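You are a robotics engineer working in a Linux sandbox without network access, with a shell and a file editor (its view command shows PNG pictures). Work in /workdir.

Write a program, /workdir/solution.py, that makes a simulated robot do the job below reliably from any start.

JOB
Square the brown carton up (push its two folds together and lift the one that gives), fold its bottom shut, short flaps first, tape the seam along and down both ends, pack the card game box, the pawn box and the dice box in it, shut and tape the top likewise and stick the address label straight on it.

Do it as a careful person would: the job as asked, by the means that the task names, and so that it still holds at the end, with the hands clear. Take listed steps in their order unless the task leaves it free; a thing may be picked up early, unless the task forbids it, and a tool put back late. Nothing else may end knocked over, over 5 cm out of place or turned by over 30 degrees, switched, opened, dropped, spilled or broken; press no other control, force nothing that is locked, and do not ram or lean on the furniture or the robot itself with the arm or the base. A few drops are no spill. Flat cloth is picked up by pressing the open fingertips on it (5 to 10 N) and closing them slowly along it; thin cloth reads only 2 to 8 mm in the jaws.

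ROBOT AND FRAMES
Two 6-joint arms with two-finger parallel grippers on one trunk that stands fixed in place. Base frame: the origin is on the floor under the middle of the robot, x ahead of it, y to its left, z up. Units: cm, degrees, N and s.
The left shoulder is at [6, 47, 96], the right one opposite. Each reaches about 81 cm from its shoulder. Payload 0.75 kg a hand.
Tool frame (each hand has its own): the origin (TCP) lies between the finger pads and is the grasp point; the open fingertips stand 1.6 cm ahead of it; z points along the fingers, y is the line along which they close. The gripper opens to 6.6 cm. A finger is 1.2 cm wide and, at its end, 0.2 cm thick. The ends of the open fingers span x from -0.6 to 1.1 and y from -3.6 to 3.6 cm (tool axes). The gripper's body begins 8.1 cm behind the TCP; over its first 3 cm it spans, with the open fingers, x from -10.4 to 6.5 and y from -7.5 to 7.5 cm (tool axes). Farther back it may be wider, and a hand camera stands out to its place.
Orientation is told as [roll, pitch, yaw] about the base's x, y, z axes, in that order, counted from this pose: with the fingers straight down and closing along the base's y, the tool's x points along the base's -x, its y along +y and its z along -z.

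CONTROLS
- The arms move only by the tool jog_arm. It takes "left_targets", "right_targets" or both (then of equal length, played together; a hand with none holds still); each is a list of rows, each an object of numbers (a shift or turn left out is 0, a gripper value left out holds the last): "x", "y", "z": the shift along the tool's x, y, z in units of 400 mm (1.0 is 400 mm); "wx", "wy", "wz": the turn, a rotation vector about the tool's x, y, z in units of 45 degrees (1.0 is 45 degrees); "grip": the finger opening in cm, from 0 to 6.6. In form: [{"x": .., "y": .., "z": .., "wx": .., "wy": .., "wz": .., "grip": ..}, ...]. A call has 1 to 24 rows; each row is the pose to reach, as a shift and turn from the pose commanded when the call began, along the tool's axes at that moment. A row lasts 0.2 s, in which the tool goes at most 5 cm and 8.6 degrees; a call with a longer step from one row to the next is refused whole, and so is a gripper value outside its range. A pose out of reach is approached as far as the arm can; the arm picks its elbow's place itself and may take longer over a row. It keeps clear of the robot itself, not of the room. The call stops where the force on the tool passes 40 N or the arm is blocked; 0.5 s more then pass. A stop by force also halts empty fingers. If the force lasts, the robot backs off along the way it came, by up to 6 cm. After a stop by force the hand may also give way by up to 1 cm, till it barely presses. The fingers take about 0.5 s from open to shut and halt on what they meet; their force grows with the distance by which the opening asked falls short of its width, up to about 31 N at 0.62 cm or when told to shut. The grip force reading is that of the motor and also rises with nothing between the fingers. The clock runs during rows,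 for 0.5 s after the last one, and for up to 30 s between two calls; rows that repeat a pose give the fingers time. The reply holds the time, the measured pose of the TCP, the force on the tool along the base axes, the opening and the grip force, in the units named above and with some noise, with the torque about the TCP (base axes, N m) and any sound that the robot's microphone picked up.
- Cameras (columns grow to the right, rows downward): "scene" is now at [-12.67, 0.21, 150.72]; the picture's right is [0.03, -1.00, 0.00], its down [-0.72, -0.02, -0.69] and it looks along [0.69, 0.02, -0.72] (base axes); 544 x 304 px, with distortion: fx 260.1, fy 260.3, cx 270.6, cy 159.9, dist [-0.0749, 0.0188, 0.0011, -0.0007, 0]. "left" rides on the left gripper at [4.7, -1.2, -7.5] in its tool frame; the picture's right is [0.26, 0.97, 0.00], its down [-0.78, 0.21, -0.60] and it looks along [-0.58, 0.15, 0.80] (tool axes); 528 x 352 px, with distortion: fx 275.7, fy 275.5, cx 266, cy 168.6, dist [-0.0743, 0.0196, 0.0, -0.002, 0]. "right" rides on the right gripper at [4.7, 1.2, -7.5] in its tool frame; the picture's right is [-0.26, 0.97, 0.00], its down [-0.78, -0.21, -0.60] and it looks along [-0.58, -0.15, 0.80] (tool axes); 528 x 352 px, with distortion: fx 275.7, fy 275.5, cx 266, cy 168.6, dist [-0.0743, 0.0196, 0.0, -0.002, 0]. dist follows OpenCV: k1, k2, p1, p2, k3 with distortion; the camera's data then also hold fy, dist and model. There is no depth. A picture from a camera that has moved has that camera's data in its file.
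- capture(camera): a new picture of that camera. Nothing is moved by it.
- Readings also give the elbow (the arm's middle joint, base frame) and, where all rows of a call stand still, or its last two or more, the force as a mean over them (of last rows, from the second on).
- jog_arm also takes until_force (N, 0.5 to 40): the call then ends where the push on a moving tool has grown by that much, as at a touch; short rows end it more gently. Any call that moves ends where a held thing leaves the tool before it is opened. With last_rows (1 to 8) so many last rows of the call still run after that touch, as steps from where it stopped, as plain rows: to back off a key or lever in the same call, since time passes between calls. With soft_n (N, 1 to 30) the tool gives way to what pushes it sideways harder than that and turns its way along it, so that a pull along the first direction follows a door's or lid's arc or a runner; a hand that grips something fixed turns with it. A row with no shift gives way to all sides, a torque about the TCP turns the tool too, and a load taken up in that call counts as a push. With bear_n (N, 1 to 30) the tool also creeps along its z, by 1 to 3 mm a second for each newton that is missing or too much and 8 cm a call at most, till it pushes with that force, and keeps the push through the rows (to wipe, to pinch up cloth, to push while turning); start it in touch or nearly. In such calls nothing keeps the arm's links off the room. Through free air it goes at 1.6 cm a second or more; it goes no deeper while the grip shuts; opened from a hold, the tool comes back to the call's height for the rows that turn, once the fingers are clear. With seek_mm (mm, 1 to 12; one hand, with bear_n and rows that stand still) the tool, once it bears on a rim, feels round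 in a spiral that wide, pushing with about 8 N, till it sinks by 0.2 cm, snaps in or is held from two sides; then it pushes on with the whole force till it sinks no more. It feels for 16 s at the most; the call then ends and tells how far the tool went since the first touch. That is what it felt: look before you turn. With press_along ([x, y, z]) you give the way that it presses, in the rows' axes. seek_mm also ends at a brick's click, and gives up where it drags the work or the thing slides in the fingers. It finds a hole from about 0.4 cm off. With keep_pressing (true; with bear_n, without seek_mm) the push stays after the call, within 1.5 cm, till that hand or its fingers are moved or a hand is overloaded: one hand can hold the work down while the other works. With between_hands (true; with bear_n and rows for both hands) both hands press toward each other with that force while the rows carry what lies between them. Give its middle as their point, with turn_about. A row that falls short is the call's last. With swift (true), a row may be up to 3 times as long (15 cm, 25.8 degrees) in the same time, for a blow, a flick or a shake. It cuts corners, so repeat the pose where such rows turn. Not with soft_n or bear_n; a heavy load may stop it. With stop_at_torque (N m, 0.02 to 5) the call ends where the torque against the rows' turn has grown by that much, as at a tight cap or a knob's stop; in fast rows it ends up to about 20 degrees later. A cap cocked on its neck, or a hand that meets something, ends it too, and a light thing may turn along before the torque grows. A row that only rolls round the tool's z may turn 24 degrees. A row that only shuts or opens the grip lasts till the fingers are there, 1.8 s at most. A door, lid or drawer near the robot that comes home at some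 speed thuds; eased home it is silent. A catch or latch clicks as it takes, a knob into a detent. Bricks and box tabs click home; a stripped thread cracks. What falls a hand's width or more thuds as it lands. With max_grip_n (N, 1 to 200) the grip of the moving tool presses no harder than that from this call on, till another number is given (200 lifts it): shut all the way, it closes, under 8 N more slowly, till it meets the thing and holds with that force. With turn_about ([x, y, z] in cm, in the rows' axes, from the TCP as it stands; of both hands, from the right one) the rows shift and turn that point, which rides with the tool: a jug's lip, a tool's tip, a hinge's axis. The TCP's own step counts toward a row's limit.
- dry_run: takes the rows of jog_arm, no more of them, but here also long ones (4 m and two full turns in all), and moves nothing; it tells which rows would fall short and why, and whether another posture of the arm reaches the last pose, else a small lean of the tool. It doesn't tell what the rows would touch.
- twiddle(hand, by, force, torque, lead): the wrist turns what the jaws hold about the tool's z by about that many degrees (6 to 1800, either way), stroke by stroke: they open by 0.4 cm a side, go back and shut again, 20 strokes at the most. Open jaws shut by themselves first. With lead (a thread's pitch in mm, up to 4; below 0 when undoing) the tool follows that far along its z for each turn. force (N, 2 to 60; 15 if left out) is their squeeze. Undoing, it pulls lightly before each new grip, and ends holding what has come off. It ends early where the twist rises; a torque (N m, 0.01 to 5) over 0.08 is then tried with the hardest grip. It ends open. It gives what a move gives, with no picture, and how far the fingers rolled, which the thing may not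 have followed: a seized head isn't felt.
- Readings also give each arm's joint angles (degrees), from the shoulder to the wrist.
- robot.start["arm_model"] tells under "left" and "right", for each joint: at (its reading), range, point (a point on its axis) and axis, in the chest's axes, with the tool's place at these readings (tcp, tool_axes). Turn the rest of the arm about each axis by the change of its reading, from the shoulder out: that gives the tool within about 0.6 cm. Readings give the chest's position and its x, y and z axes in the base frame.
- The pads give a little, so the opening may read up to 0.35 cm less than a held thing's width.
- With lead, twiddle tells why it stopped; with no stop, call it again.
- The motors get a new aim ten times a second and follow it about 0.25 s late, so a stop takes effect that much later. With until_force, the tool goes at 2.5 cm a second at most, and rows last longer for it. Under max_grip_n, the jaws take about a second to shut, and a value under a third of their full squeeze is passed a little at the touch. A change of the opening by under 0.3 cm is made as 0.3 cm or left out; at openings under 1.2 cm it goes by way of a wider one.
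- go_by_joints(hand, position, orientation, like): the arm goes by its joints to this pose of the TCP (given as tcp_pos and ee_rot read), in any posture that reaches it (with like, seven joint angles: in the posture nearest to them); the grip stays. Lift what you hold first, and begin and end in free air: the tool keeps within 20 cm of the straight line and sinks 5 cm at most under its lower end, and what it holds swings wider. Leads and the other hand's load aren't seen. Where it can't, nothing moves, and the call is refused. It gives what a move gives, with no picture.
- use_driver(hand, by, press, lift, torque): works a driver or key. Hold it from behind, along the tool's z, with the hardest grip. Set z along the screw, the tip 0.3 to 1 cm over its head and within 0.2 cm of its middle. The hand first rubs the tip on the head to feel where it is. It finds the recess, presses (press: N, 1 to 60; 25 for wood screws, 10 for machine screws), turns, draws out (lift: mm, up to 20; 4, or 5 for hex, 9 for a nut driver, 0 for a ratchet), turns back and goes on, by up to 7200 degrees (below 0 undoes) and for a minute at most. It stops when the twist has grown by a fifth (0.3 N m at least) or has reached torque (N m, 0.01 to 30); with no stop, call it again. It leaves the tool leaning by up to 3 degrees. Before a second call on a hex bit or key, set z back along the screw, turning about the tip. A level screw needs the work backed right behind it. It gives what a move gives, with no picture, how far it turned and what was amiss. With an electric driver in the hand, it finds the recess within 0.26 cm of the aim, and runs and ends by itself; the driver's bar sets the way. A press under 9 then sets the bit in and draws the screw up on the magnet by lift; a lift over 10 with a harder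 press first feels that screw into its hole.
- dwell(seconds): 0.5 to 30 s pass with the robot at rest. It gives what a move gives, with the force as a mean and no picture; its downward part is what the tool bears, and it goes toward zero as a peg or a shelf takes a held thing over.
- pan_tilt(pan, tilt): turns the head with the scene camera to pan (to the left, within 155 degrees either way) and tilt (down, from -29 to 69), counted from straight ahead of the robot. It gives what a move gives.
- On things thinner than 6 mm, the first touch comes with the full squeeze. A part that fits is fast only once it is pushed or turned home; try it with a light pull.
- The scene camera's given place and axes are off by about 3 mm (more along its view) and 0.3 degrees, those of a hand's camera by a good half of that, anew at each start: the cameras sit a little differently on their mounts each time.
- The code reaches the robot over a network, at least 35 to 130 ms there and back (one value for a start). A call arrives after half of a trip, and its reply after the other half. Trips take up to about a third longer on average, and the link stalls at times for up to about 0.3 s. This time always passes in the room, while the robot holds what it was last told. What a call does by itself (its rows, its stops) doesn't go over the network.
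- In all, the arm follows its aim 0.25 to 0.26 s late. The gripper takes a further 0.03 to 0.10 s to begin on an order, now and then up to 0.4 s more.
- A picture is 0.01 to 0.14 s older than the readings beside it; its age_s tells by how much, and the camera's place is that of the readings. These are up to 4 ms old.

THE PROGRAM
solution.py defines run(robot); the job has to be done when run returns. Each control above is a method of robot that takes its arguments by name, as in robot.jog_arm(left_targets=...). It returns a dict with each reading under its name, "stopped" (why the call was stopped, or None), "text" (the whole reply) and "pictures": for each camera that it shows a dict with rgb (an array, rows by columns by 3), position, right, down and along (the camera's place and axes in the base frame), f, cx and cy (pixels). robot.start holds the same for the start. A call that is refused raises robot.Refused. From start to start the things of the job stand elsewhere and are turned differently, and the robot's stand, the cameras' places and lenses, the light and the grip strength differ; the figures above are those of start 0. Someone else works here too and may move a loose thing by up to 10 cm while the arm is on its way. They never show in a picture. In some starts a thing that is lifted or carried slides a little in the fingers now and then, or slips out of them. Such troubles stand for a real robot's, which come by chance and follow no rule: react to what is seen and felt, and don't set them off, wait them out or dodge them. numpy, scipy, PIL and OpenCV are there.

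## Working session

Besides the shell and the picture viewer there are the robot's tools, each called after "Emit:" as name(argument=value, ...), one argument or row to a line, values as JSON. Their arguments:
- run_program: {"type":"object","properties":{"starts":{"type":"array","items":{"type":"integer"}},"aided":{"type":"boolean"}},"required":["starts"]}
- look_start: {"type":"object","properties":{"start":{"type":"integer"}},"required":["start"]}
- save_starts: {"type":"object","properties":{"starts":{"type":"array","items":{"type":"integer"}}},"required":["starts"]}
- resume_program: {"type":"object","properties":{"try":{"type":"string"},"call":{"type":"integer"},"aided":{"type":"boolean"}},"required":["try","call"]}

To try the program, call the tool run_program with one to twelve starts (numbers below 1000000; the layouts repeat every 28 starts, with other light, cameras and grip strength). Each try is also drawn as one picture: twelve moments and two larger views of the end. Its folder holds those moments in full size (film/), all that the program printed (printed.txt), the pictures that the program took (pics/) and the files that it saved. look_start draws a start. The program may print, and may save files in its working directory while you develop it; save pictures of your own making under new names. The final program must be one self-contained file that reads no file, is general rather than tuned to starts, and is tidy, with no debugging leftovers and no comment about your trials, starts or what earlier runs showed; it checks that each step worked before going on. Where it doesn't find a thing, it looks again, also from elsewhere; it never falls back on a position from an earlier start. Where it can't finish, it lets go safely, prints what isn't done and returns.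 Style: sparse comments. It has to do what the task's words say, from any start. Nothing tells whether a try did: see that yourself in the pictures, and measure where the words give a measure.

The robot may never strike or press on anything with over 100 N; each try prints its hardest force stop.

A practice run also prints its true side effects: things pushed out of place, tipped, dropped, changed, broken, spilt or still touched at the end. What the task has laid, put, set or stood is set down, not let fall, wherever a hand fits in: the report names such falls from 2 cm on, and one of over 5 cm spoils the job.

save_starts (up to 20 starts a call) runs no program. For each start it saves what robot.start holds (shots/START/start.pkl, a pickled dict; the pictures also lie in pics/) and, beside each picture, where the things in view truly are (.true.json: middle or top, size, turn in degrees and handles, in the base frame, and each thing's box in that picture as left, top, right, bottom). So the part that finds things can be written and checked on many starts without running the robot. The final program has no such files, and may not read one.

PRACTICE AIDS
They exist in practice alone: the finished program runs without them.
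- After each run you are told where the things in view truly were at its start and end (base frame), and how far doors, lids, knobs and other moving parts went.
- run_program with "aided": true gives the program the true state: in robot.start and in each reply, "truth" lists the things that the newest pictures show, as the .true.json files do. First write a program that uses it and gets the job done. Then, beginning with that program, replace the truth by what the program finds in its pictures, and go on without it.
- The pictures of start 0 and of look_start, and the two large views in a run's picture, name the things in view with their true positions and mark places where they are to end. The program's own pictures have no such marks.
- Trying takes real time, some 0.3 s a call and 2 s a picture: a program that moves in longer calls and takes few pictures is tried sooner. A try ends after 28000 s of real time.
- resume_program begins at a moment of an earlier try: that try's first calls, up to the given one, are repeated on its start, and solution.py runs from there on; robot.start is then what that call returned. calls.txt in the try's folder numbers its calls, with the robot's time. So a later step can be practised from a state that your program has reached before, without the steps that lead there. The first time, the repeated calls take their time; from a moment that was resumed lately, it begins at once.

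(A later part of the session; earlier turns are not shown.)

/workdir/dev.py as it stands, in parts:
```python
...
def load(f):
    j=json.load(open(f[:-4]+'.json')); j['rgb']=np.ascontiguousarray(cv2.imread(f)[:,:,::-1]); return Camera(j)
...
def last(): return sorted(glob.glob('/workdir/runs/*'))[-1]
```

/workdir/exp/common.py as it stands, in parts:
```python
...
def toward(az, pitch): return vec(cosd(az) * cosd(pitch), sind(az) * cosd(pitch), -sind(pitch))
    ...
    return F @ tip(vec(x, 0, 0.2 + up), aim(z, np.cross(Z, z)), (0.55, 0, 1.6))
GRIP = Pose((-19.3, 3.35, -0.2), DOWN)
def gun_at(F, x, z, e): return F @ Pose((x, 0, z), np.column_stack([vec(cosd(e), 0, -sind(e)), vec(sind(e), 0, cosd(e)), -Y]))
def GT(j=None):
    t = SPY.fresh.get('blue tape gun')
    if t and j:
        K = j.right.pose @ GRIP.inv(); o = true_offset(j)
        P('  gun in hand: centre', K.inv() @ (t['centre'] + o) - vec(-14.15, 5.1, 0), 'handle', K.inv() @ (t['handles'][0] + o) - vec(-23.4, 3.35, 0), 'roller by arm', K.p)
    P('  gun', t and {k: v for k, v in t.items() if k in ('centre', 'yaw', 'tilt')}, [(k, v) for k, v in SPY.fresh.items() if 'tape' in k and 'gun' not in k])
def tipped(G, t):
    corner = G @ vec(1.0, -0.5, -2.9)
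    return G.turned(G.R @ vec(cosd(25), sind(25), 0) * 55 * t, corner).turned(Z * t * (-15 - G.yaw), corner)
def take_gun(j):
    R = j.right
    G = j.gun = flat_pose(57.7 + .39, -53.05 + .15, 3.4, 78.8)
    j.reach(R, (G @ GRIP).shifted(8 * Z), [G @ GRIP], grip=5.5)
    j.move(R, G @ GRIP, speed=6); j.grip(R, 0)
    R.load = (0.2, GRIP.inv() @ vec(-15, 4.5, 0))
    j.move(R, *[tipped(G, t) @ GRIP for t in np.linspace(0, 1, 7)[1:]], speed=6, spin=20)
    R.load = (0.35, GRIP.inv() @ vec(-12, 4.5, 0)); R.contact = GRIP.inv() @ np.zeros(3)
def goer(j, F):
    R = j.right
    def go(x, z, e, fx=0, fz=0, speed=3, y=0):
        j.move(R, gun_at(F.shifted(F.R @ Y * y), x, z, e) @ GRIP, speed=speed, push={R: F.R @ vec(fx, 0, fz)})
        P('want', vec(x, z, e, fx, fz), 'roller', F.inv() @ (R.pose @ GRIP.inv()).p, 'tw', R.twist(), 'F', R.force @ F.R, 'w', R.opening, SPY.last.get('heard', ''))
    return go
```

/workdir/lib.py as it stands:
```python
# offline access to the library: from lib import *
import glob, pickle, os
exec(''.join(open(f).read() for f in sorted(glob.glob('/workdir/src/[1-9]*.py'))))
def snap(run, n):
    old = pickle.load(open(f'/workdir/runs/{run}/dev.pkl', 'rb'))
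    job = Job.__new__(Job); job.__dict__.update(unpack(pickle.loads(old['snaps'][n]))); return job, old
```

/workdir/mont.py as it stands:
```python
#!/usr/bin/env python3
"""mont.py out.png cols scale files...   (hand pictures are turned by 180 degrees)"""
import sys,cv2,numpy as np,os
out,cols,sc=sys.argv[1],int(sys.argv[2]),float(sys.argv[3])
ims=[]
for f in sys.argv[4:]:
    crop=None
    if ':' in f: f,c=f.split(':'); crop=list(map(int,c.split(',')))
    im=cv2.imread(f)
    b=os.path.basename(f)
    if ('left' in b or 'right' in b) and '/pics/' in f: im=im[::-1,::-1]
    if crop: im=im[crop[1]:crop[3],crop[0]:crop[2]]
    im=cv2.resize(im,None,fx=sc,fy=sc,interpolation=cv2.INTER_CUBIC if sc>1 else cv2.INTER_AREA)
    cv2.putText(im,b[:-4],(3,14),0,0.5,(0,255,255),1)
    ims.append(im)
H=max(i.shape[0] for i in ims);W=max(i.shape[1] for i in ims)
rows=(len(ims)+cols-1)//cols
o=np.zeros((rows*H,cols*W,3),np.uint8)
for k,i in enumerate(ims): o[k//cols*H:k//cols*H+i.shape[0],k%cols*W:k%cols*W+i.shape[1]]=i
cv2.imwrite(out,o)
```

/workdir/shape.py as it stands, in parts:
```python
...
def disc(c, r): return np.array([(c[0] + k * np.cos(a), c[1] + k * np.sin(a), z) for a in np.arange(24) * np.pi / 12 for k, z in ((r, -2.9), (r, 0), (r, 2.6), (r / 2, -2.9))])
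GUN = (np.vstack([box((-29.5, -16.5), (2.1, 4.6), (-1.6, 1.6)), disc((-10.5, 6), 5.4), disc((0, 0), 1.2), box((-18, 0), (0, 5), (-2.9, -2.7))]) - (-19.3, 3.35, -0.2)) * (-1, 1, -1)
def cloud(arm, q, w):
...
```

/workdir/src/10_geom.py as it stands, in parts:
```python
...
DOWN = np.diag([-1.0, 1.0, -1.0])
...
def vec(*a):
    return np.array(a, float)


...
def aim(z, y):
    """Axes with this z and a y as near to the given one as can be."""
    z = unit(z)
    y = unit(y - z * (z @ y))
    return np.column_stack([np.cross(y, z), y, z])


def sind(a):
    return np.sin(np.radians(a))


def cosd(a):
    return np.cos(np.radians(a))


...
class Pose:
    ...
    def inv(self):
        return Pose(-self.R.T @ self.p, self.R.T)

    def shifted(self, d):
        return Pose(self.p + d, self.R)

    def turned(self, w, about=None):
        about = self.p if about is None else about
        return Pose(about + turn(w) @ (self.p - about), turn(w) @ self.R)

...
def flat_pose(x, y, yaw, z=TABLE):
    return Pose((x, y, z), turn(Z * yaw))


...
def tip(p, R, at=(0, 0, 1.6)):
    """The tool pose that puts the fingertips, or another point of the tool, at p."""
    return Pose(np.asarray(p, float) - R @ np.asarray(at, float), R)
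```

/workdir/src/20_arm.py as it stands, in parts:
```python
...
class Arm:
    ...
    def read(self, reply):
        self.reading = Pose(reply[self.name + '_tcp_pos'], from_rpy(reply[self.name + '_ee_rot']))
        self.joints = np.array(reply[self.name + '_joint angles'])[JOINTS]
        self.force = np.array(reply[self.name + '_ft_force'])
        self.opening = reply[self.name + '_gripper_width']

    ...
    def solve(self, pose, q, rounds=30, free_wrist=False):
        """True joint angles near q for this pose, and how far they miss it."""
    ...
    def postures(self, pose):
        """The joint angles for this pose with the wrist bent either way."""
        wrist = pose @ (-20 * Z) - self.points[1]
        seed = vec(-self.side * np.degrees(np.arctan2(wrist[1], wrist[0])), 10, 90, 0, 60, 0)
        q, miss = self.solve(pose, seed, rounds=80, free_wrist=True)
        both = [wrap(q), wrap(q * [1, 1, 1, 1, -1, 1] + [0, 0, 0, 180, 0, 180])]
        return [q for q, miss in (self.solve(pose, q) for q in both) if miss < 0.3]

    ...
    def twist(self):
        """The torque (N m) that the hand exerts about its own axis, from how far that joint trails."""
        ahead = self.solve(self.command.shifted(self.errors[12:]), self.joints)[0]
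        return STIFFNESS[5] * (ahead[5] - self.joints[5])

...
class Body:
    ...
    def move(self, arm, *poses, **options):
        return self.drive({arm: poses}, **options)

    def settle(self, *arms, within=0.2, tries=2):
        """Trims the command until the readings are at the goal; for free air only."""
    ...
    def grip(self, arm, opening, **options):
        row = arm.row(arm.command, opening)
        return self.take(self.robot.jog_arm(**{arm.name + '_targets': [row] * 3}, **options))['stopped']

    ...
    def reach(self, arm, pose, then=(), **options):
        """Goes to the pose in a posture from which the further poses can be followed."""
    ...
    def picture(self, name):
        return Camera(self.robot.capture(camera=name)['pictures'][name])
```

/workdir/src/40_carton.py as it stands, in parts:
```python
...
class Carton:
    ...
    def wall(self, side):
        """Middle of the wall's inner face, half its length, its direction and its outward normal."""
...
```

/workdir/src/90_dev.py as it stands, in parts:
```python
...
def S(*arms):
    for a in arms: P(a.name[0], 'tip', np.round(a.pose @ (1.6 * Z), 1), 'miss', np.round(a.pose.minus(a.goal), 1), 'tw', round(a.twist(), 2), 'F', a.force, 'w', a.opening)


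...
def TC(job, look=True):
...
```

Emit:
resume_program(
  try="044_start0",
  call=129,
  aided=true,
)

```text
start 0: the program ran to its end; ended at 244 s after 36 calls; force stops 0; side effects: swap carton back bottom is still touched; swap carton front bottom is still touched; swap gun is still touched; picture: runs/045_start0/film.png
truly, at the start (base frame, cm): card game box middle [38.0, 9.3, 77.0], turned -94.0 degrees; brown carton inside top [42.0, -8.8, 84.2], turned -97.0 degrees; pawn box middle [53.7, 5.5, 77.4], turned -16.0 degrees; dice box middle [33.9, 17.3, 76.9], turned -115.0 degrees; address label middle [60.5, 16.8, 83.4], turned -97.0 degrees; brown carton front bottom flap middle [37.4, -8.3, 76.1], turned to 0.0 degrees (shut 90.0, open 0.0); brown carton left bottom flap middle [38.1, -5.3, 76.7], turned to 0.0 degrees (shut 90.0, open 0.0); brown carton back bottom flap middle [35.6, -24.2, 77.0], turned to 0.0 degrees (shut 90.0, open 0.0); brown carton left wall middle [46.8, -6.3, 76.7], turned to 2.0 degrees (shut 90.0, open 0.0); brown carton back wall middle [44.6, -25.2, 77.0], turned to 178.0 degrees (shut 90.0, open 0.0); packing board middle [47.5, -17.5, 75.4], turned -97.0 degrees; label feeder middle [63.1, 16.5, 79.6], turned -97.0 degrees; brown carton left top flap middle [55.5, -7.3, 76.7], turned to 0.0 degrees (shut 90.0, open 0.0); brown carton front top flap middle [55.5, -10.4, 76.1], turned to 0.0 degrees (shut 90.0, open 0.0); brown carton back top flap middle [53.7, -26.2, 77.0], turned to 0.0 degrees (shut 90.0, open 0.0)
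truly, at the end (base frame, cm): brown carton middle [44.7, -7.5, 89.0], turned 158.0 degrees; card game box middle [38.0, 9.3, 77.0], turned -94.0 degrees; brown carton inside top [41.7, -15.1, 93.5], turned 158.0 degrees; pawn box middle [54.8, 5.1, 77.4], turned -13.0 degrees; dice box middle [33.9, 17.3, 76.9], turned -115.0 degrees; address label middle [60.5, 16.8, 83.4], turned -97.0 degrees; brown carton right bottom flap middle [34.7, -12.4, 93.3], turned to 96.3 degrees (shut 90.0, open 0.0); brown carton right wall middle [31.0, -10.8, 89.0], turned to 87.6 degrees (shut 90.0, open 0.0); brown carton back bottom flap middle [39.5, -18.7, 94.1], turned to 90.4 degrees (shut 90.0, open 0.0); blue tape gun middle [57.8, -21.2, 105.2], turned -9.0 degrees; brown carton front bottom flap middle [43.2, -11.3, 94.1], turned to 90.4 degrees (shut 90.0, open 0.0); brown carton back wall middle [38.0, -22.4, 89.0], turned to 92.4 degrees (shut 90.0, open 0.0); brown carton left bottom flap middle [48.0, -17.5, 93.4], turned to 94.5 degrees (shut 90.0, open 0.0); brown carton right top flap middle [31.0, -10.8, 80.3], turned to 0.0 degrees (shut 90.0, open 0.0); brown carton front top flap middle [44.7, -7.6, 79.9], turned to 0.9 degrees (shut 90.0, open 0.0); packing board middle [47.5, -17.5, 75.4], turned -97.0 degrees
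truly, parts that move: brown carton front bottom flap turns from 90 (shut) to 0 (open) degrees: 0 at the start, -1.4 to 90.4 on the way, 90.4 at the end; brown carton left bottom flap turns from 90 (shut) to 0 (open) degrees: 0 at the start, 0 to 96.2 on the way, 94.5 at the end; brown carton back bottom flap turns from 90 (shut) to 0 (open) degrees: 0 at the start, -2.5 to 90.5 on the way, 90.4 at the end; brown carton left wall turns from 90 (shut) to 0 (open) degrees: 2 at the start, 2 to 87.6 on the way, 87.6 at the end; brown carton back wall turns from 90 (shut) to 0 (open) degrees: 178 at the start, 92.4 to 178 on the way, 92.4 at the end; brown carton left top flap turns from 90 (shut) to 0 (open) degrees: 0 at the start, 0 to 0 on the way, -0 at the end; brown carton front top flap turns from 90 (shut) to 0 (open) degrees: 0 at the start, 0 to 2 on the way, 0.9 at the end; brown carton back top flap turns from 90 (shut) to 0 (open) degrees: 0 at the start, -0.2 to 1.6 on the way, 0.6 at the end
```

```bash
cd /workdir && ./lg | grep -v ' tip '
```

```text
runs/045_start0
[130]   C [ 41.9 -15.1  89. ] yaw -25.0 z [ 0.  0. -1.] th 87.6 bottom l=96 r=96 f=-1 b=0 top l=-0 r=0 b=1
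[134]   C [ 41.9 -15.1  89. ] yaw -25.0 z [-0.  0. -1.] th 87.6 bottom l=96 r=96 f=-1 b=0 top r=0 f=1 b=1
[135] [ 0.1  0.2 -0.2] [ 0.3 -0.1 -0.1] [ 0.03  0.    0.    0.16 -0.28 -0.23] [-0.03  0.    0.    0.07  0.03 -0.07]
[136] [ 0.3  0.8 -0. ] [ 0.4 -0.2  0.1] [ 0.19  0.    0.    0.13  0.07 -0.13] [ 0.29  0.    0.    0.12 -0.08 -0.15]
[137]   C [ 42.4 -15.2  89. ] yaw -24.2 z [ 0.  0. -1.] th 87.6 bottom l=96 r=96 f=14 b=17 top r=0 f=1 b=1
[138] [-0.1 -0.  -0.4] [0.2 0.  0. ] [0.77 0.   0.   0.26 0.13 0.01] [ 0.58  0.    0.    0.78  0.08 -0.76]
[139] [-0.1  0.1 -0.4] [0.1 0.1 0. ] [ 0.6   0.    0.    0.47  0.39 -0.41] [ 0.82  0.    0.    0.52 -0.02 -0.13]
[140]   C [ 42.1 -14.8  89. ] yaw -21.8 z [-0.  0. -1.] th 87.6 bottom l=96 r=96 f=56 b=50 top r=0 f=1 b=2
[141] [-0.1 -0.  -0.8] [0.  0.1 0.1] [ 0.69  0.    0.    0.14  0.18 -0.03] [0.85 0.   0.   0.43 0.07 0.16]
[142] [-0.1 -0.3  0.3] [-0.2 -0.2  0.1] [ 0.71  0.    0.    0.17 -0.37  0.25] [0.94 0.   0.   0.07 0.04 0.51]
[143]   C [ 41.8 -14.9  89. ] yaw -21.6 z [-0. -0. -1.] th 87.6 bottom l=96 r=96 f=90 b=90 top r=0 f=0 b=2
[144]   C [ 41.8 -14.9  89. ] yaw -21.6 z [-0. -0. -1.] th 87.6 bottom l=96 r=96 f=90 b=90 top r=0 f=0 b=2
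[147]   C [ 41.7 -14.8  89. ] yaw -22.0 z [-0.  0. -1.] th 87.6 bottom l=94 r=96 f=90 b=90 top r=0 f=1 b=1
[154] want [16. -2. 90.  0.  0.] roller [ 15.66 -13.06  -2.34] tw -0.08 F [ 5.98  0.69 -5.4 ] w 2.17 
[155] want [15. -5. 90.  0.  0.] roller [14.72  0.08 -5.53] tw -0.09 F [-5.67 -3.05 -3.4 ] w 2.17 
[158]   C [ 41.8 -14.8  89. ] yaw -21.9 z [-0.  0. -1.] th 87.6 bottom l=94 r=96 f=90 b=90 top r=0 f=1 b=1
[158]   gun in hand: centre [ 0.21 -0.03  0.03] handle [0.18 0.06 0.11] roller by arm [ 55.49 -20.39  88.91]
[158]   gun {'centre': [59.9, -22.5, 102.8], 'yaw': 128.0, 'tilt': 90} []
[159] want [13. -5. 90.  0.  0.] roller [12.87  0.01 -5.34] tw -0.17 F [ 5.84  2.9  -5.6 ] w 2.17 
[160] want [12.4 -5.  92.  -2.   0. ] roller [12.51  0.01 -5.23] tw 0.47 F [-0.2  -1.91 -4.  ] w 2.17 
[161] want [12.4 -4.3 92.  -3.   0. ] roller [12.45 -0.02 -4.63] tw 0.56 F [ 4.27  1.72 -6.9 ] w 2.17 
[162] want [12.4 -3.6 92.  -4.   0. ] roller [12.24  0.   -4.  ] tw 0.76 F [ 6.11  0.09 -7.7 ] w 2.17 
[163] want [12.4 -2.9 92.  -5.   0. ] roller [11.99  0.18 -3.33] tw 0.94 F [ 6.26  0.8  -8.3 ] w 2.18 rip
[164] want [12.4 -2.2 92.  -5.5  0. ] roller [11.57  0.22 -2.52] tw 0.94 F [ 5.65 -0.09 -8.6 ] w 2.21 
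[165]   C [ 41.7 -14.8  89. ] yaw -22.0 z [ 0.  0. -1.] th 87.6 bottom l=94 r=96 f=90 b=90 top r=0 f=1 b=1
[165]   gun in hand: centre [0.16 0.3  0.03] handle [ 0.19 -0.15  0.11] roller by arm [ 52.56 -18.96  91.45]
[165]   gun {'centre': [57.8, -21.2, 105.2], 'yaw': -9.0, 'tilt': 90} []
[165] real time 136.08
```

```bash
cd /workdir
cat > exp/b.py <<'E'
def experiment(j):
    L, R = j.left, j.right
    F = j.planned
    go = goer(j, F)
    go(12.4, -6.5, 90)
    for f in (3, 4, 4.4, 4.8, 5.2):
        go(12.4, -6.5, 92, -f, 0)
        if SPY.last.get('heard'): break
    for z, f in ((-6.5, 3.5), (-5, 3.5), (-3.5, 2.5), (-2, 1.5), (-1, 3.5), (-0.4, 3.5)): go(12.4, z, 92, -f, 0)
    for z, f in ((0, 3.5), (0.3, 3.5), (0.6, 3), (0.9, 2.5), (1.2, 2), (1.5, 1)): go(12.2, z, 92, -f, 0)
    go(10.8, 1.6, 90, 0, -2); go(10.8, 1.6, 90, 0, -6)
    for x, f in ((9, 6), (7, 4), (5, 2), (3, 0)): go(x, 1.6, 90, -1, -f)
    TC(j); GT(j); j.picture('left')
E
./mk exp/b.py 045_start0 158
```

```text
ok time 26
right [ 9.  2. 86. 99. 54. 54.] [ 19.  24. 107. 108.  65.  73.]
```

Emit:
resume_program(
  try="045_start0",
  call=158,
  aided=true,
)

```text
start 0: the program ran to its end; ended at 262 s after 26 calls; force stops 0; side effects: swap carton back bottom is still touched; swap carton front bottom is still touched; swap gun is still touched; picture: runs/046_start0/film.png
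truly, at the start (base frame, cm): card game box middle [38.0, 9.3, 77.0], turned -94.0 degrees; brown carton inside top [42.0, -8.8, 84.2], turned -97.0 degrees; pawn box middle [53.7, 5.5, 77.4], turned -16.0 degrees; dice box middle [33.9, 17.3, 76.9], turned -115.0 degrees; address label middle [60.5, 16.8, 83.4], turned -97.0 degrees; brown carton front bottom flap middle [37.4, -8.3, 76.1], turned to 0.0 degrees (shut 90.0, open 0.0); brown carton left bottom flap middle [38.1, -5.3, 76.7], turned to 0.0 degrees (shut 90.0, open 0.0); brown carton back bottom flap middle [35.6, -24.2, 77.0], turned to 0.0 degrees (shut 90.0, open 0.0); brown carton left wall middle [46.8, -6.3, 76.7], turned to 2.0 degrees (shut 90.0, open 0.0); brown carton back wall middle [44.6, -25.2, 77.0], turned to 178.0 degrees (shut 90.0, open 0.0); packing board middle [47.5, -17.5, 75.4], turned -97.0 degrees; label feeder middle [63.1, 16.5, 79.6], turned -97.0 degrees; brown carton left top flap middle [55.5, -7.3, 76.7], turned to 0.0 degrees (shut 90.0, open 0.0); brown carton front top flap middle [55.5, -10.4, 76.1], turned to 0.0 degrees (shut 90.0, open 0.0); brown carton back top flap middle [53.7, -26.2, 77.0], turned to 0.0 degrees (shut 90.0, open 0.0)
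truly, at the end (base frame, cm): brown carton middle [44.7, -7.5, 89.0], turned 158.0 degrees; card game box middle [38.0, 9.3, 77.0], turned -94.0 degrees; brown carton inside top [41.6, -15.1, 93.5], turned 158.0 degrees; pawn box middle [54.8, 5.1, 77.4], turned -13.0 degrees; dice box middle [33.9, 17.3, 76.9], turned -115.0 degrees; address label middle [60.5, 16.8, 83.4], turned -97.0 degrees; brown carton right bottom flap middle [34.6, -12.4, 93.3], turned to 96.3 degrees (shut 90.0, open 0.0); brown carton right wall middle [30.9, -10.8, 89.0], turned to 87.6 degrees (shut 90.0, open 0.0); brown carton back bottom flap middle [39.5, -18.7, 94.1], turned to 90.4 degrees (shut 90.0, open 0.0); brown carton front bottom flap middle [43.2, -11.3, 94.1], turned to 90.4 degrees (shut 90.0, open 0.0); blue tape gun middle [48.0, -17.4, 109.3], turned 158.0 degrees; brown carton back wall middle [38.0, -22.4, 89.0], turned to 92.4 degrees (shut 90.0, open 0.0); brown carton right top flap middle [31.0, -10.8, 80.3], turned to 0.0 degrees (shut 90.0, open 0.0); packing board middle [47.5, -17.5, 75.4], turned -97.0 degrees; label feeder middle [63.1, 16.5, 79.6], turned -97.0 degrees
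truly, parts that move: brown carton front bottom flap turns from 90 (shut) to 0 (open) degrees: 0 at the start, -1.4 to 90.4 on the way, 90.4 at the end; brown carton left bottom flap turns from 90 (shut) to 0 (open) degrees: 0 at the start, 0 to 96.2 on the way, 94.5 at the end; brown carton back bottom flap turns from 90 (shut) to 0 (open) degrees: 0 at the start, 0 to 90.5 on the way, 90.4 at the end; brown carton left wall turns from 90 (shut) to 0 (open) degrees: 2 at the start, 2 to 87.6 on the way, 87.6 at the end; brown carton back wall turns from 90 (shut) to 0 (open) degrees: 178 at the start, 92.4 to 178 on the way, 92.4 at the end; brown carton left top flap turns from 90 (shut) to 0 (open) degrees: 0 at the start, 0 to 0 on the way, -0 at the end; brown carton front top flap turns from 90 (shut) to 0 (open) degrees: 0 at the start, 0 to 2 on the way, 0.8 at the end; brown carton back top flap turns from 90 (shut) to 0 (open) degrees: 0 at the start, -0.2 to 1.6 on the way, 0.5 at the end
```

```bash
cd /workdir && ./lg | grep -v ' tip '; D=$(ls -d runs/* | tail -1); python3 mont.py tmp/m.png 2 1.5 $(ls $D/pics/*.png | tail -2)
```

```text
runs/046_start0
[159] want [12.4 -6.5 90.   0.   0. ] roller [12.69 -0.04 -6.82] tw -0.07 F [ 6.88  3.53 -6.1 ] w 2.17 
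[160] want [12.4 -6.5 92.  -3.   0. ] roller [12.49  0.09 -6.74] tw 0.61 F [-3.07 -3.07 -3.8 ] w 2.17 
[161] want [12.4 -6.5 92.  -4.   0. ] roller [12.34  0.01 -6.72] tw 0.71 F [ 2.36 -0.23 -2.9 ] w 2.17 
[162] want [12.4 -6.5 92.  -4.4  0. ] roller [12.23  0.   -6.7 ] tw 0.71 F [ 1.19 -1.89 -3.5 ] w 2.17 
[163] want [12.4 -6.5 92.  -4.8  0. ] roller [12.22  0.   -6.7 ] tw 0.79 F [ 2.2  -2.78 -3.9 ] w 2.17 
[164] want [12.4 -6.5 92.  -5.2  0. ] roller [12.1   0.02 -6.69] tw 0.81 F [ 0.05 -2.79 -3.7 ] w 2.18 
[165] want [12.4 -6.5 92.  -3.5  0. ] roller [12.07  0.04 -6.7 ] tw 0.47 F [-0.05 -2.28 -3.  ] w 2.18 
[166] want [12.4 -5.  92.  -3.5  0. ] roller [12.06  0.03 -5.36] tw 0.57 F [ 5.01  0.95 -8.2 ] w 2.18 
[167] want [12.4 -3.5 92.  -2.5  0. ] roller [12.06 -0.05 -3.78] tw 0.28 F [ 2.91  0.53 -7.8 ] w 2.18 
[168] want [12.4 -2.  92.  -1.5  0. ] roller [12.05 -0.06 -2.31] tw 0.13 F [ 2.61  1.81 -7.6 ] w 2.18 
[169] want [12.4 -1.  92.  -3.5  0. ] roller [12.06 -0.05 -1.48] tw 0.55 F [ 4.27  0.65 -8.3 ] w 2.18 
[170] want [12.4 -0.4 92.  -3.5  0. ] roller [12.03 -0.05 -0.85] tw 0.53 F [ 4.36  1.22 -8.7 ] w 2.18 
[171] want [12.2  0.  92.  -3.5  0. ] roller [12.05  0.06 -0.23] tw 0.6 F [ 7.49  2.27 -6.6 ] w 2.18 
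[172] want [12.2  0.3 92.  -3.5  0. ] roller [12.03 -0.01 -0.18] tw 0.66 F [ 5.51  1.58 -7.3 ] w 2.18 
[173] want [12.2  0.6 92.  -3.   0. ] roller [12.05 -0.02  0.17] tw 0.49 F [ 4.4   1.67 -7.7 ] w 2.18 
[174] want [12.2  0.9 92.  -2.5  0. ] roller [11.79  0.09  0.86] tw 0.21 F [ 4.45  1.26 -5.6 ] w 2.18 
[175] want [12.2  1.2 92.  -2.   0. ] roller [11.55  0.21  1.07] tw 0.13 F [ 3.38  0.72 -7.4 ] w 2.18 
[176] want [12.2  1.5 92.  -1.   0. ] roller [11.59  0.17  1.16] tw 0.01 F [ 2.21  1.21 -6.7 ] w 2.18 
[177] want [10.8  1.6 90.   0.  -2. ] roller [11.72 -0.37  0.99] tw 0.17 F [ 6.47  3.48 -2.1 ] w 2.17 
[178] want [10.8  1.6 90.   0.  -6. ] roller [12.12 -0.96  0.25] tw 0.27 F [ 5.62  1.84 -4.6 ] w 2.17 
[179] want [ 9.   1.6 90.  -1.  -6. ] roller [11.39 -1.48 -0.34] tw 0.68 F [10.82  2.86 -4.  ] w 2.23 rip
[180] want [ 7.   1.6 90.  -1.  -4. ] roller [ 9.74 -1.42 -0.03] tw 0.69 F [10.78  3.49 -6.  ] w 2.32 
[181] want [ 5.   1.6 90.  -1.  -2. ] roller [ 7.84 -0.95  1.18] tw 0.88 F [10.56  2.97 -1.9 ] w 2.44 rip
[182] want [ 3.   1.6 90.  -1.   0. ] roller [1.66 0.48 2.06] tw -0.25 F [ 3.89  3.19 -0.5 ] w 2.18 rip
[183]   C [ 41.7 -14.8  89. ] yaw -21.8 z [ 0.  0. -1.] th 87.6 bottom l=94 r=96 f=90 b=90 top r=0 f=1 b=0
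[183]   gun in hand: centre [ 0.71 -0.15  0.15] handle [ 0.61  0.09 -0.04] roller by arm [ 43.47 -15.01  96.04]
[183]   gun {'centre': [48.0, -17.4, 109.3], 'yaw': 159.0, 'tilt': 90} []
[184] real time 86.08
```

View /workdir/tmp/m.png

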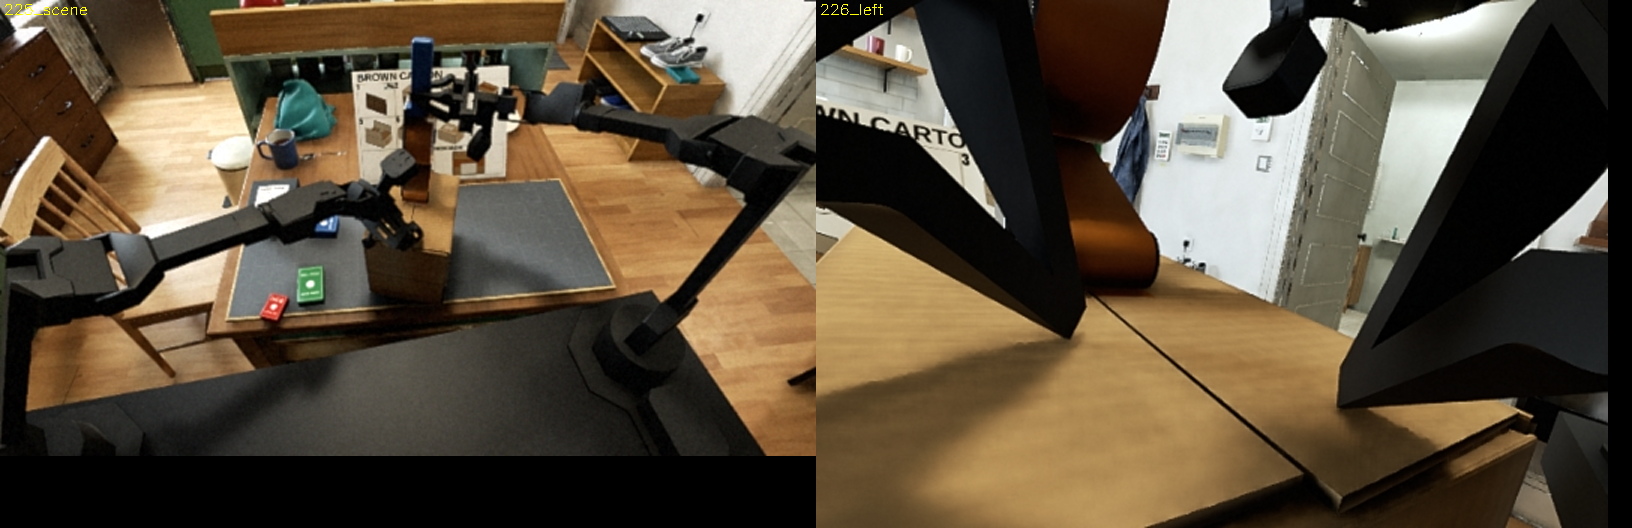

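```bash
cd /workdir && python3 - <<'E'
s=open('exp/common.py').read()
s=s.replace("GRIP = Pose((-19.3, 3.35, -0.2), DOWN)","GRIP = tip((-17.6, 3.35, -1.7), aim(vec(sind(30), 0, -cosd(30)), Y))")
s=s.replace("j.reach(R, (G @ GRIP).shifted(8 * Z), [G @ GRIP], grip=5.5)","j.reach(R, G @ GRIP @ Pose(-8 * Z), [G @ GRIP] + [tipped(G, t) @ GRIP for t in (0.5, 1)], grip=5.5); j.settle(R)")
s+='''def strip(F, up=0.0):
    z = toward(-60, 40)
    return F @ tip(vec(0, 6.0, 0.2 + up), aim(z, np.cross(Z, z)), (0.55, 0, 1.6))
'''
open('exp/common.py','w').write(s)
s=open('shape.py').read()
s=s.replace(" - (-19.3, 3.35, -0.2)) * (-1, 1, -1)"," - (-18.4, 3.35, -0.31)) @ np.array([[-.866, 0, .5], [0, 1, 0], [-.5, 0, -.866]])")
open('shape.py','w').write(s)
E
cat > exp/b.py <<'E'
def experiment(j):
    L, R = j.left, j.right
    F = j.planned
    take_gun(j)
    go = goer(j, F)
    j.move(R, R.goal.shifted(6 * Z), speed=10)
    go(16, -2, 90, y=-13, speed=12); go(15, -6, 90, speed=10); j.settle(R); TC(j); GT(j); j.picture('right')
    go(12.8, -6.5, 92)
    for f in (3, 5, 6, 7, 8, 9, 10):
        go(12.4, -6.5, 92, -f, 0)
        if R.twist() > 1.2: break
    TC(j); GT(j); j.picture('right')
    for z, k in ((-5, 1), (-3.5, 1), (-2, 0.7), (-0.5, 1)): go(12.4, z, 92, -f * k, 0)
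    go(12.4, -0.2, 92, -3, 0);  TC(j); GT(j)
E
./mk exp/b.py 045_start0 148
```

```text
Traceback (most recent call last):
  File "solution.py", line 678, in run
    experiment(job)
    ~~~~~~~~~~^^^^^
  File "solution.py", line 792, in experiment
    take_gun(j)
    ~~~~~~~~^^^
  File "solution.py", line 775, in take_gun
    j.reach(R, G @ GRIP @ Pose(-8 * Z), [G @ GRIP] + [tipped(G, t) @ GRIP for t in (0.5, 1)], grip=5.5); j.settle(R)
    ~~~~~~~^^^^^^^^^^^^^^^^^^^^^^^^^^^^^^^^^^^^^^^^^^^^^^^^^^^^^^^^^^^^^^^^^^^^^^^^^^^^^^^^^^^^^^^^^^^^
  File "solution.py", line 423, in reach
    raise Failed(f'the {arm.name} arm has no posture for the work at {np.round(pose.p)}')
sol.Failed: the right arm has no posture for the work at [ 36. -51.  85.]

[148] real time 0.05
 time 0
```

Emit:
resume_program(
  try="045_start0",
  call=148,
  aided=true,
)

```text
start 0: the program ran to its end; ended at 221 s after 0 calls; force stops 0; side effects: swap carton back bottom is still touched; swap carton front bottom is still touched; picture: runs/047_start0/film.png
truly, at the start (base frame, cm): card game box middle [38.0, 9.3, 77.0], turned -94.0 degrees; brown carton inside top [42.0, -8.8, 84.2], turned -97.0 degrees; pawn box middle [53.7, 5.5, 77.4], turned -16.0 degrees; dice box middle [33.9, 17.3, 76.9], turned -115.0 degrees; address label middle [60.5, 16.8, 83.4], turned -97.0 degrees; brown carton front bottom flap middle [37.4, -8.3, 76.1], turned to 0.0 degrees (shut 90.0, open 0.0); brown carton left bottom flap middle [38.1, -5.3, 76.7], turned to 0.0 degrees (shut 90.0, open 0.0); brown carton back bottom flap middle [35.6, -24.2, 77.0], turned to 0.0 degrees (shut 90.0, open 0.0); brown carton left wall middle [46.8, -6.3, 76.7], turned to 2.0 degrees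 (shut 90.0, open 0.0); brown carton back wall middle [44.6, -25.2, 77.0], turned to 178.0 degrees (shut 90.0, open 0.0); packing board middle [47.5, -17.5, 75.4], turned -97.0 degrees; label feeder middle [63.1, 16.5, 79.6], turned -97.0 degrees; brown carton left top flap middle [55.5, -7.3, 76.7], turned to 0.0 degrees (shut 90.0, open 0.0); brown carton front top flap middle [55.5, -10.4, 76.1], turned to 0.0 degrees (shut 90.0, open 0.0); brown carton back top flap middle [53.7, -26.2, 77.0], turned to 0.0 degrees (shut 90.0, open 0.0)
truly, at the end (base frame, cm): brown carton middle [44.7, -7.5, 89.0], turned 158.0 degrees; card game box middle [38.0, 9.3, 77.0], turned -94.0 degrees; brown carton inside top [41.7, -15.1, 93.5], turned 158.0 degrees; pawn box middle [54.8, 5.1, 77.4], turned -13.0 degrees; dice box middle [33.9, 17.3, 76.9], turned -115.0 degrees; address label middle [60.5, 16.8, 83.4], turned -97.0 degrees; brown carton right bottom flap middle [34.7, -12.4, 93.3], turned to 96.3 degrees (shut 90.0, open 0.0); brown carton right wall middle [31.0, -10.8, 89.0], turned to 87.6 degrees (shut 90.0, open 0.0); brown carton back bottom flap middle [39.5, -18.7, 94.1], turned to 90.4 degrees (shut 90.0, open 0.0); brown carton front bottom flap middle [43.2, -11.3, 94.1], turned to 90.4 degrees (shut 90.0, open 0.0); brown carton back wall middle [38.0, -22.4, 89.0], turned to 92.4 degrees (shut 90.0, open 0.0); brown carton left bottom flap middle [48.0, -17.5, 93.4], turned to 94.5 degrees (shut 90.0, open 0.0); brown carton right top flap middle [31.0, -10.8, 80.3], turned to 0.0 degrees (shut 90.0, open 0.0); brown carton back top flap middle [38.0, -22.4, 79.9], turned to 0.7 degrees (shut 90.0, open 0.0); brown carton front top flap middle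 [44.7, -7.6, 79.9], turned to 0.9 degrees (shut 90.0, open 0.0); brown carton left wall middle [51.7, -19.2, 89.0], turned to 87.6 degrees (shut 90.0, open 0.0)
truly, parts that move: brown carton front bottom flap turns from 90 (shut) to 0 (open) degrees: 0 at the start, -1.4 to 90.4 on the way, 90.4 at the end; brown carton left bottom flap turns from 90 (shut) to 0 (open) degrees: 0 at the start, 0 to 96.2 on the way, 94.5 at the end; brown carton back bottom flap turns from 90 (shut) to 0 (open) degrees: 0 at the start, 0 to 90.5 on the way, 90.4 at the end; brown carton left wall turns from 90 (shut) to 0 (open) degrees: 2 at the start, 2 to 87.6 on the way, 87.6 at the end; brown carton back wall turns from 90 (shut) to 0 (open) degrees: 178 at the start, 92.4 to 178 on the way, 92.4 at the end; brown carton left top flap turns from 90 (shut) to 0 (open) degrees: 0 at the start, 0 to 0 on the way, -0 at the end; brown carton front top flap turns from 90 (shut) to 0 (open) degrees: 0 at the start, 0 to 2 on the way, 0.9 at the end; brown carton back top flap turns from 90 (shut) to 0 (open) degrees: 0 at the start, -0.2 to 1.6 on the way, 0.7 at the end
```

```bash
cd /workdir && ./lg | grep -v ' tip '; D=$(ls -d runs/* | tail -1); python3 mont.py tmp/m.png 3 1.2 $(ls $D/pics/*.png | tail -4 | head -3)
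```

```text
runs/047_start0
[148] Traceback (most recent call last):
  File "solution.py", line 678, in run
    experiment(job)
    ~~~~~~~~~~^^^^^
  File "solution.py", line 792, in experiment
    take_gun(j)
    ~~~~~~~~^^^
  File "solution.py", line 775, in take_gun
    j.reach(R, G @ GRIP @ Pose(-8 * Z), [G @ GRIP] + [tipped(G, t) @ GRIP for t in (0.5, 1)], grip=5.5); j.settle(R)
    ~~~~~~~^^^^^^^^^^^^^^^^^^^^^^^^^^^^^^^^^^^^^^^^^^^^^^^^^^^^^^^^^^^^^^^^^^^^^^^^^^^^^^^^^^^^^^^^^^^^
  File "solution.py", line 423, in reach
    raise Failed(f'the {arm.name} arm has no posture for the work at {np.round(pose.p)}')
<run_path>.Failed: the right arm has no posture for the work at [ 36. -51.  85.]

[148] real time 0.04ls: cannot access 'runs/047_start0/pics/*.png': No such file or directory
Traceback (most recent call last):
  File "/workdir/mont.py", line 16, in <module>
    H=max(i.shape[0] for i in ims);W=max(i.shape[1] for i in ims)
ValueError: max() iterable argument is empty
```

View /workdir/tmp/m.png

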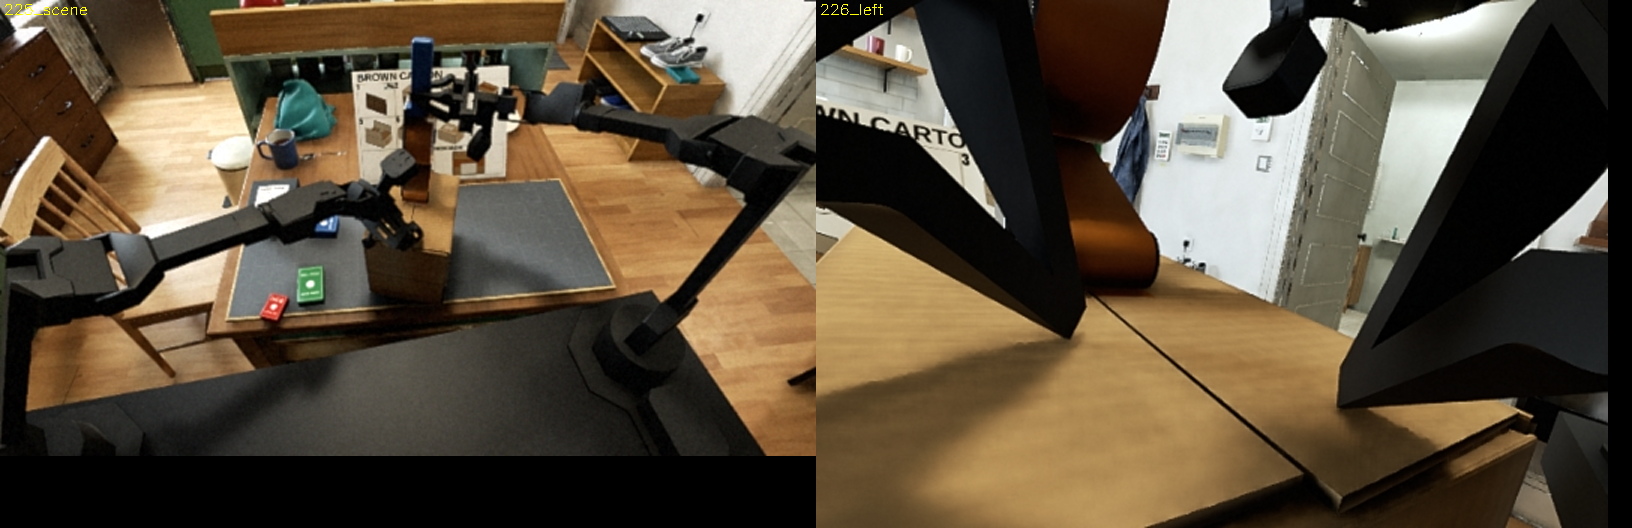

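```bash
cd /workdir && cat > layouts.py <<'E'
import json,glob,pickle
def things(s):
    th={}
    for f in glob.glob(f'/workdir/shots/{s}/pics/*.true.json'):
        d=json.load(open(f))
        for t in (d if isinstance(d,list) else d.get('things',d)): th[t['name']]=t
    return th
ALL={s:things(s) for s in range(20)}
E
cat > tmp/k.py <<'E'
import sys; sys.path.insert(0,'/workdir')
from lib import *
from layouts import ALL
j,old=snap('045_start0',148); R=j.right
GRIP = tip((-17.6, 3.35, -1.7), aim(vec(sind(30), 0, -cosd(30)), Y))
def tipped(G,pitch,roll,yaw):
    corner = G @ vec(1.0, -0.5, -2.9)
    return G.turned(G.R@X*roll,corner).turned(G.R@Y*pitch,corner).turned(Z*yaw,corner)
for s,th in ALL.items():
    b=th['packing board']; B=flat_pose(*b['centre'][:2],b['yaw']+90)
    G=B@flat_pose(-0.5,-31.6,10,2.9)@Pose((14.15,-5.1,0))
    q=min(R.postures(G@GRIP),key=lambda q:abs(q[3]-45))
    o=[]
    for path in ([(25*t,50*t,(-20-G.yaw)*t) for t in np.linspace(0,1,30)],[(25*min(1,2*t),50*t*t,(-20-G.yaw)*t*t) for t in np.linspace(0,1,30)]):
        tr=[q];m=0
        for p in path:
            qq,miss=R.solve(tipped(G,*p)@GRIP,tr[-1]); tr.append(qq); m=max(m,miss)
        tr=np.array(tr); o+=['step',np.abs(np.diff(tr,axis=0)).max().round(),'min q5',np.abs(tr[:,4]).min().round(),'miss',round(m,1)]
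    print(s,(G@GRIP).p[:2].round(),round(G.yaw),q.round(),*o,tr[-1].round())
E
python3 tmp/k.py
```

```text
0 [ 39. -51.] 3 [-11.  13. 145. -40. -11.  27.] step 19.0 min q5 9.0 miss 0.0 step 37.0 min q5 6.0 miss 0.0 [ -22.   10.  126. -117.  -49.  157.]
1 [ 36. -54.] -4 [-18.  11. 151. -32. -13.  19.] step 17.0 min q5 11.0 miss 0.0 step 43.0 min q5 6.0 miss 0.0 [ -34.   10.  127. -123.  -56.  151.]
2 [ 57. -39.] 25 [  5.  34. 102.  33.  18. -49.] step 5.0 min q5 18.0 miss 0.0 step 7.0 min q5 18.0 miss 0.0 [ 9. 35. 84. 52. 37. 17.]
3 [ 49. -55.] 15 [-17.  25. 121.  63.  17. -90.] step 8.0 min q5 17.0 miss 0.0 step 12.0 min q5 17.0 miss 0.0 [-16.  24. 104.  58.  50. -10.]
4 [ 43. -42.] 14 [   6.   17.  137.  134.    6. -142.] step 28.0 min q5 5.0 miss 0.0 step 48.0 min q5 4.0 miss 0.0 [  2.  13. 122.  71.  35. -11.]
5 [ 42. -57.] 12 [ -25.   18.  135.   84.   18. -117.] step 10.0 min q5 18.0 miss 0.0 step 13.0 min q5 17.0 miss 0.0 [-25.  16. 118.  59.  52. -21.]
6 [ 47. -46.] 17 [ -4.  22. 127.  77.  11. -95.] step 13.0 min q5 11.0 miss 0.0 step 20.0 min q5 11.0 miss 0.0 [ -4.  19. 112.  64.  40.  -8.]
7 [ 48. -47.] 16 [ -5.  22. 127.  76.  11. -95.] step 13.0 min q5 11.0 miss 0.0 step 20.0 min q5 11.0 miss 0.0 [ -6.  20. 111.  63.  41.  -9.]
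8 [ 42. -52.] 6 [ -13.   17.  139.  114.   10. -130.] step 18.0 min q5 10.0 miss 0.0 step 28.0 min q5 9.0 miss 0.0 [-20.  14. 120.  62.  49. -20.]
9 [ 40. -58.] 6 [ -27.   17.  138.   92.   16. -121.] step 12.0 min q5 16.0 miss 0.0 step 16.0 min q5 15.0 miss 0.0 [-30.  16. 117.  57.  56. -23.]
10 [ 52. -50.] 21 [-10.  28. 115.  55.  18. -81.] step 7.0 min q5 18.0 miss 0.0 step 10.0 min q5 18.0 miss 0.0 [ -6.  26. 100.  59.  44.  -3.]
11 [ 37. -57.] 4 [ -26.   13.  146.  111.   16. -139.] step 13.0 min q5 15.0 miss 0.0 step 19.0 min q5 13.0 miss 0.0 [-32.  11. 125.  58.  55. -27.]
12 [ 40. -43.] 0 [ 10.  14. 144.  32.  -9. -23.] step 68.0 min q5 2.0 miss 0.0 step 49.0 min q5 4.0 miss 24.8 [ -12.    4.  119.  173.  -44. -171.]
13 [ 37. -47.] -1 [  0.  11. 150.   3. -12.  -2.] step 29.0 min q5 6.0 miss 0.0 step 5.0 min q5 2.0 miss 0.0 [-19.   6. 132.  66.  46. -25.]
14 [ 37. -56.] 3 [ -24.   13.  147.  118.   15. -143.] step 13.0 min q5 14.0 miss 0.0 step 22.0 min q5 11.0 miss 0.0 [-32.  10. 126.  58.  55. -27.]
15 [ 49. -43.] 20 [  0.  24. 123.  66.  11. -83.] step 12.0 min q5 11.0 miss 0.0 step 18.0 min q5 11.0 miss 0.0 [  2.  22. 108.  64.  37.  -3.]
16 [ 48. -46.] 15 [ -3.  22. 126.  74.   9. -90.] step 14.0 min q5 9.0 miss 0.0 step 22.0 min q5 9.0 miss 0.0 [ -4.  20. 110.  63.  41.  -7.]
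17 [ 47. -51.] 16 [ -12.   22.  128.   76.   14. -100.] step 11.0 min q5 14.0 miss 0.0 step 16.0 min q5 14.0 miss 0.0 [-11.  19. 112.  62.  45. -12.]
18 [ 41. -57.] 2 [ -22.   17.  137.  100.   12. -122.] step 15.0 min q5 12.0 miss 0.0 step 21.0 min q5 11.0 miss 0.0 [-30.  18. 115.  56.  56. -22.]
19 [ 45. -43.] 9 [  6.  19. 133. -35.  -3.  32.] step 55.0 min q5 3.0 miss 0.0 step 100.0 min q5 2.0 miss 2.2 [  -2.   16.  118. -113.  -38.  169.]
```

```bash
cd /workdir && python3 - <<'E'
s=open('exp/common.py').read()
s=s.replace("GRIP = tip((-17.6, 3.35, -1.7), aim(vec(sind(30), 0, -cosd(30)), Y))","""def hold(a): return tip((-18.7, 3.35, -1.7), DOWN).turned(-a * Y, vec(-18.7, 0, -1.3))
GRIP = hold(30)""")
a=s.index("def tipped"); b=s.index("def goer")
s=s[:a]+'''def tipped(G, pitch, roll=0, yaw=0):
    corner = G @ vec(1.0, -0.5, -2.9)
    return G.turned(G.R @ X * roll, corner).turned(G.R @ Y * pitch, corner).turned(Z * yaw, corner)
def take_gun(j):
    R = j.right
    G = j.gun = flat_pose(57.7 + .39, -53.05 + .15, 3.4, 78.8)
    j.reach(R, (G @ hold(0)).shifted(8 * Z), [G @ hold(0)], grip=5.5); j.settle(R)
    j.move(R, G @ hold(0), speed=6); j.grip(R, 0, max_grip_n=12)
    R.load = (0.2, GRIP.inv() @ vec(-15, 4.5, 0))
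    j.move(R, *[tipped(G, a) @ hold(a) for a in (10, 20, 30)], speed=6); j.grip(R, 0, max_grip_n=200); S(R); j.picture('scene'); GT(j)
    j.move(R, *[tipped(G, 30, 45 * t, (-20 - G.yaw) * t) @ GRIP for t in np.linspace(0, 1, 7)[1:]], speed=6, spin=20)
    R.load = (0.35, GRIP.inv() @ vec(-12, 4.5, 0)); R.contact = GRIP.inv() @ np.zeros(3)
'''+s[b:]
open('exp/common.py','w').write(s)
s=open('shape.py').read()
s=s.replace("(-18.4, 3.35, -0.31)","(-19.3, 3.35, -0.26)")
open('shape.py','w').write(s)
E
./mk exp/b.py 045_start0 148
```

```text
NEAR 152 right table -6.7 gun
NEAR 155 right table 0.4 gun
ok time 38
right [-19.  -8.  67.  -0.  39. -13.] [ 17.  24. 124.  63.  75. 119.]
```

Emit:
resume_program(
  try="045_start0",
  call=148,
  aided=true,
)

```text
start 0: the program ran to its end; ended at 257 s after 31 calls; force stops 0; side effects: swap carton back bottom is still touched; swap carton front bottom is still touched; swap gun is still touched; picture: runs/048_start0/film.png
truly, at the start (base frame, cm): card game box middle [38.0, 9.3, 77.0], turned -94.0 degrees; brown carton inside top [42.0, -8.8, 84.2], turned -97.0 degrees; pawn box middle [53.7, 5.5, 77.4], turned -16.0 degrees; dice box middle [33.9, 17.3, 76.9], turned -115.0 degrees; address label middle [60.5, 16.8, 83.4], turned -97.0 degrees; brown carton front bottom flap middle [37.4, -8.3, 76.1], turned to 0.0 degrees (shut 90.0, open 0.0); brown carton left bottom flap middle [38.1, -5.3, 76.7], turned to 0.0 degrees (shut 90.0, open 0.0); brown carton back bottom flap middle [35.6, -24.2, 77.0], turned to 0.0 degrees (shut 90.0, open 0.0); brown carton left wall middle [46.8, -6.3, 76.7], turned to 2.0 degrees (shut 90.0, open 0.0); brown carton back wall middle [44.6, -25.2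, 77.0], turned to 178.0 degrees (shut 90.0, open 0.0); packing board middle [47.5, -17.5, 75.4], turned -97.0 degrees; label feeder middle [63.1, 16.5, 79.6], turned -97.0 degrees; brown carton left top flap middle [55.5, -7.3, 76.7], turned to 0.0 degrees (shut 90.0, open 0.0); brown carton front top flap middle [55.5, -10.4, 76.1], turned to 0.0 degrees (shut 90.0, open 0.0); brown carton back top flap middle [53.7, -26.2, 77.0], turned to 0.0 degrees (shut 90.0, open 0.0)
truly, at the end (base frame, cm): brown carton middle [44.7, -7.5, 89.0], turned 158.0 degrees; card game box middle [38.0, 9.3, 77.0], turned -94.0 degrees; brown carton inside top [41.6, -15.1, 93.5], turned 158.0 degrees; pawn box middle [54.8, 5.1, 77.4], turned -13.0 degrees; dice box middle [33.9, 17.3, 76.9], turned -115.0 degrees; address label middle [60.5, 16.8, 83.4], turned -97.0 degrees; brown carton right bottom flap middle [34.6, -12.5, 93.3], turned to 96.3 degrees (shut 90.0, open 0.0); brown carton right wall middle [30.9, -10.8, 89.0], turned to 87.6 degrees (shut 90.0, open 0.0); brown carton back bottom flap middle [39.5, -18.7, 94.1], turned to 90.4 degrees (shut 90.0, open 0.0); blue tape gun middle [57.4, -20.9, 108.0], turned -59.0 degrees; brown carton front bottom flap middle [43.1, -11.3, 94.1], turned to 90.4 degrees (shut 90.0, open 0.0); brown carton back wall middle [38.0, -22.4, 89.0], turned to 92.4 degrees (shut 90.0, open 0.0); brown carton left bottom flap middle [48.0, -17.5, 93.4], turned to 94.5 degrees (shut 90.0, open 0.0); brown carton right top flap middle [30.9, -10.8, 80.3], turned to 0.0 degrees (shut 90.0, open 0.0); brown carton left wall middle [51.7, -19.2, 89.0], turned to 87.6 degrees (shut 90.0, open 0.0); brown carton left top flap middle [51.7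, -19.2, 80.3], turned to -0.0 degrees (shut 90.0, open 0.0)
truly, parts that move: brown carton front bottom flap turns from 90 (shut) to 0 (open) degrees: 0 at the start, 0 to 90.4 on the way, 90.4 at the end; brown carton left bottom flap turns from 90 (shut) to 0 (open) degrees: 0 at the start, 0 to 94.5 on the way, 94.5 at the end; brown carton back bottom flap turns from 90 (shut) to 0 (open) degrees: 0 at the start, 0 to 90.4 on the way, 90.4 at the end; brown carton left wall turns from 90 (shut) to 0 (open) degrees: 2 at the start, 2 to 87.6 on the way, 87.6 at the end; brown carton back wall turns from 90 (shut) to 0 (open) degrees: 178 at the start, 92.4 to 178 on the way, 92.4 at the end; brown carton left top flap turns from 90 (shut) to 0 (open) degrees: 0 at the start, 0 to 0 on the way, -0 at the end; brown carton front top flap turns from 90 (shut) to 0 (open) degrees: 0 at the start, 0 to 0 on the way, 0 at the end; brown carton back top flap turns from 90 (shut) to 0 (open) degrees: 0 at the start, 0 to 0.7 on the way, 0.6 at the end
```

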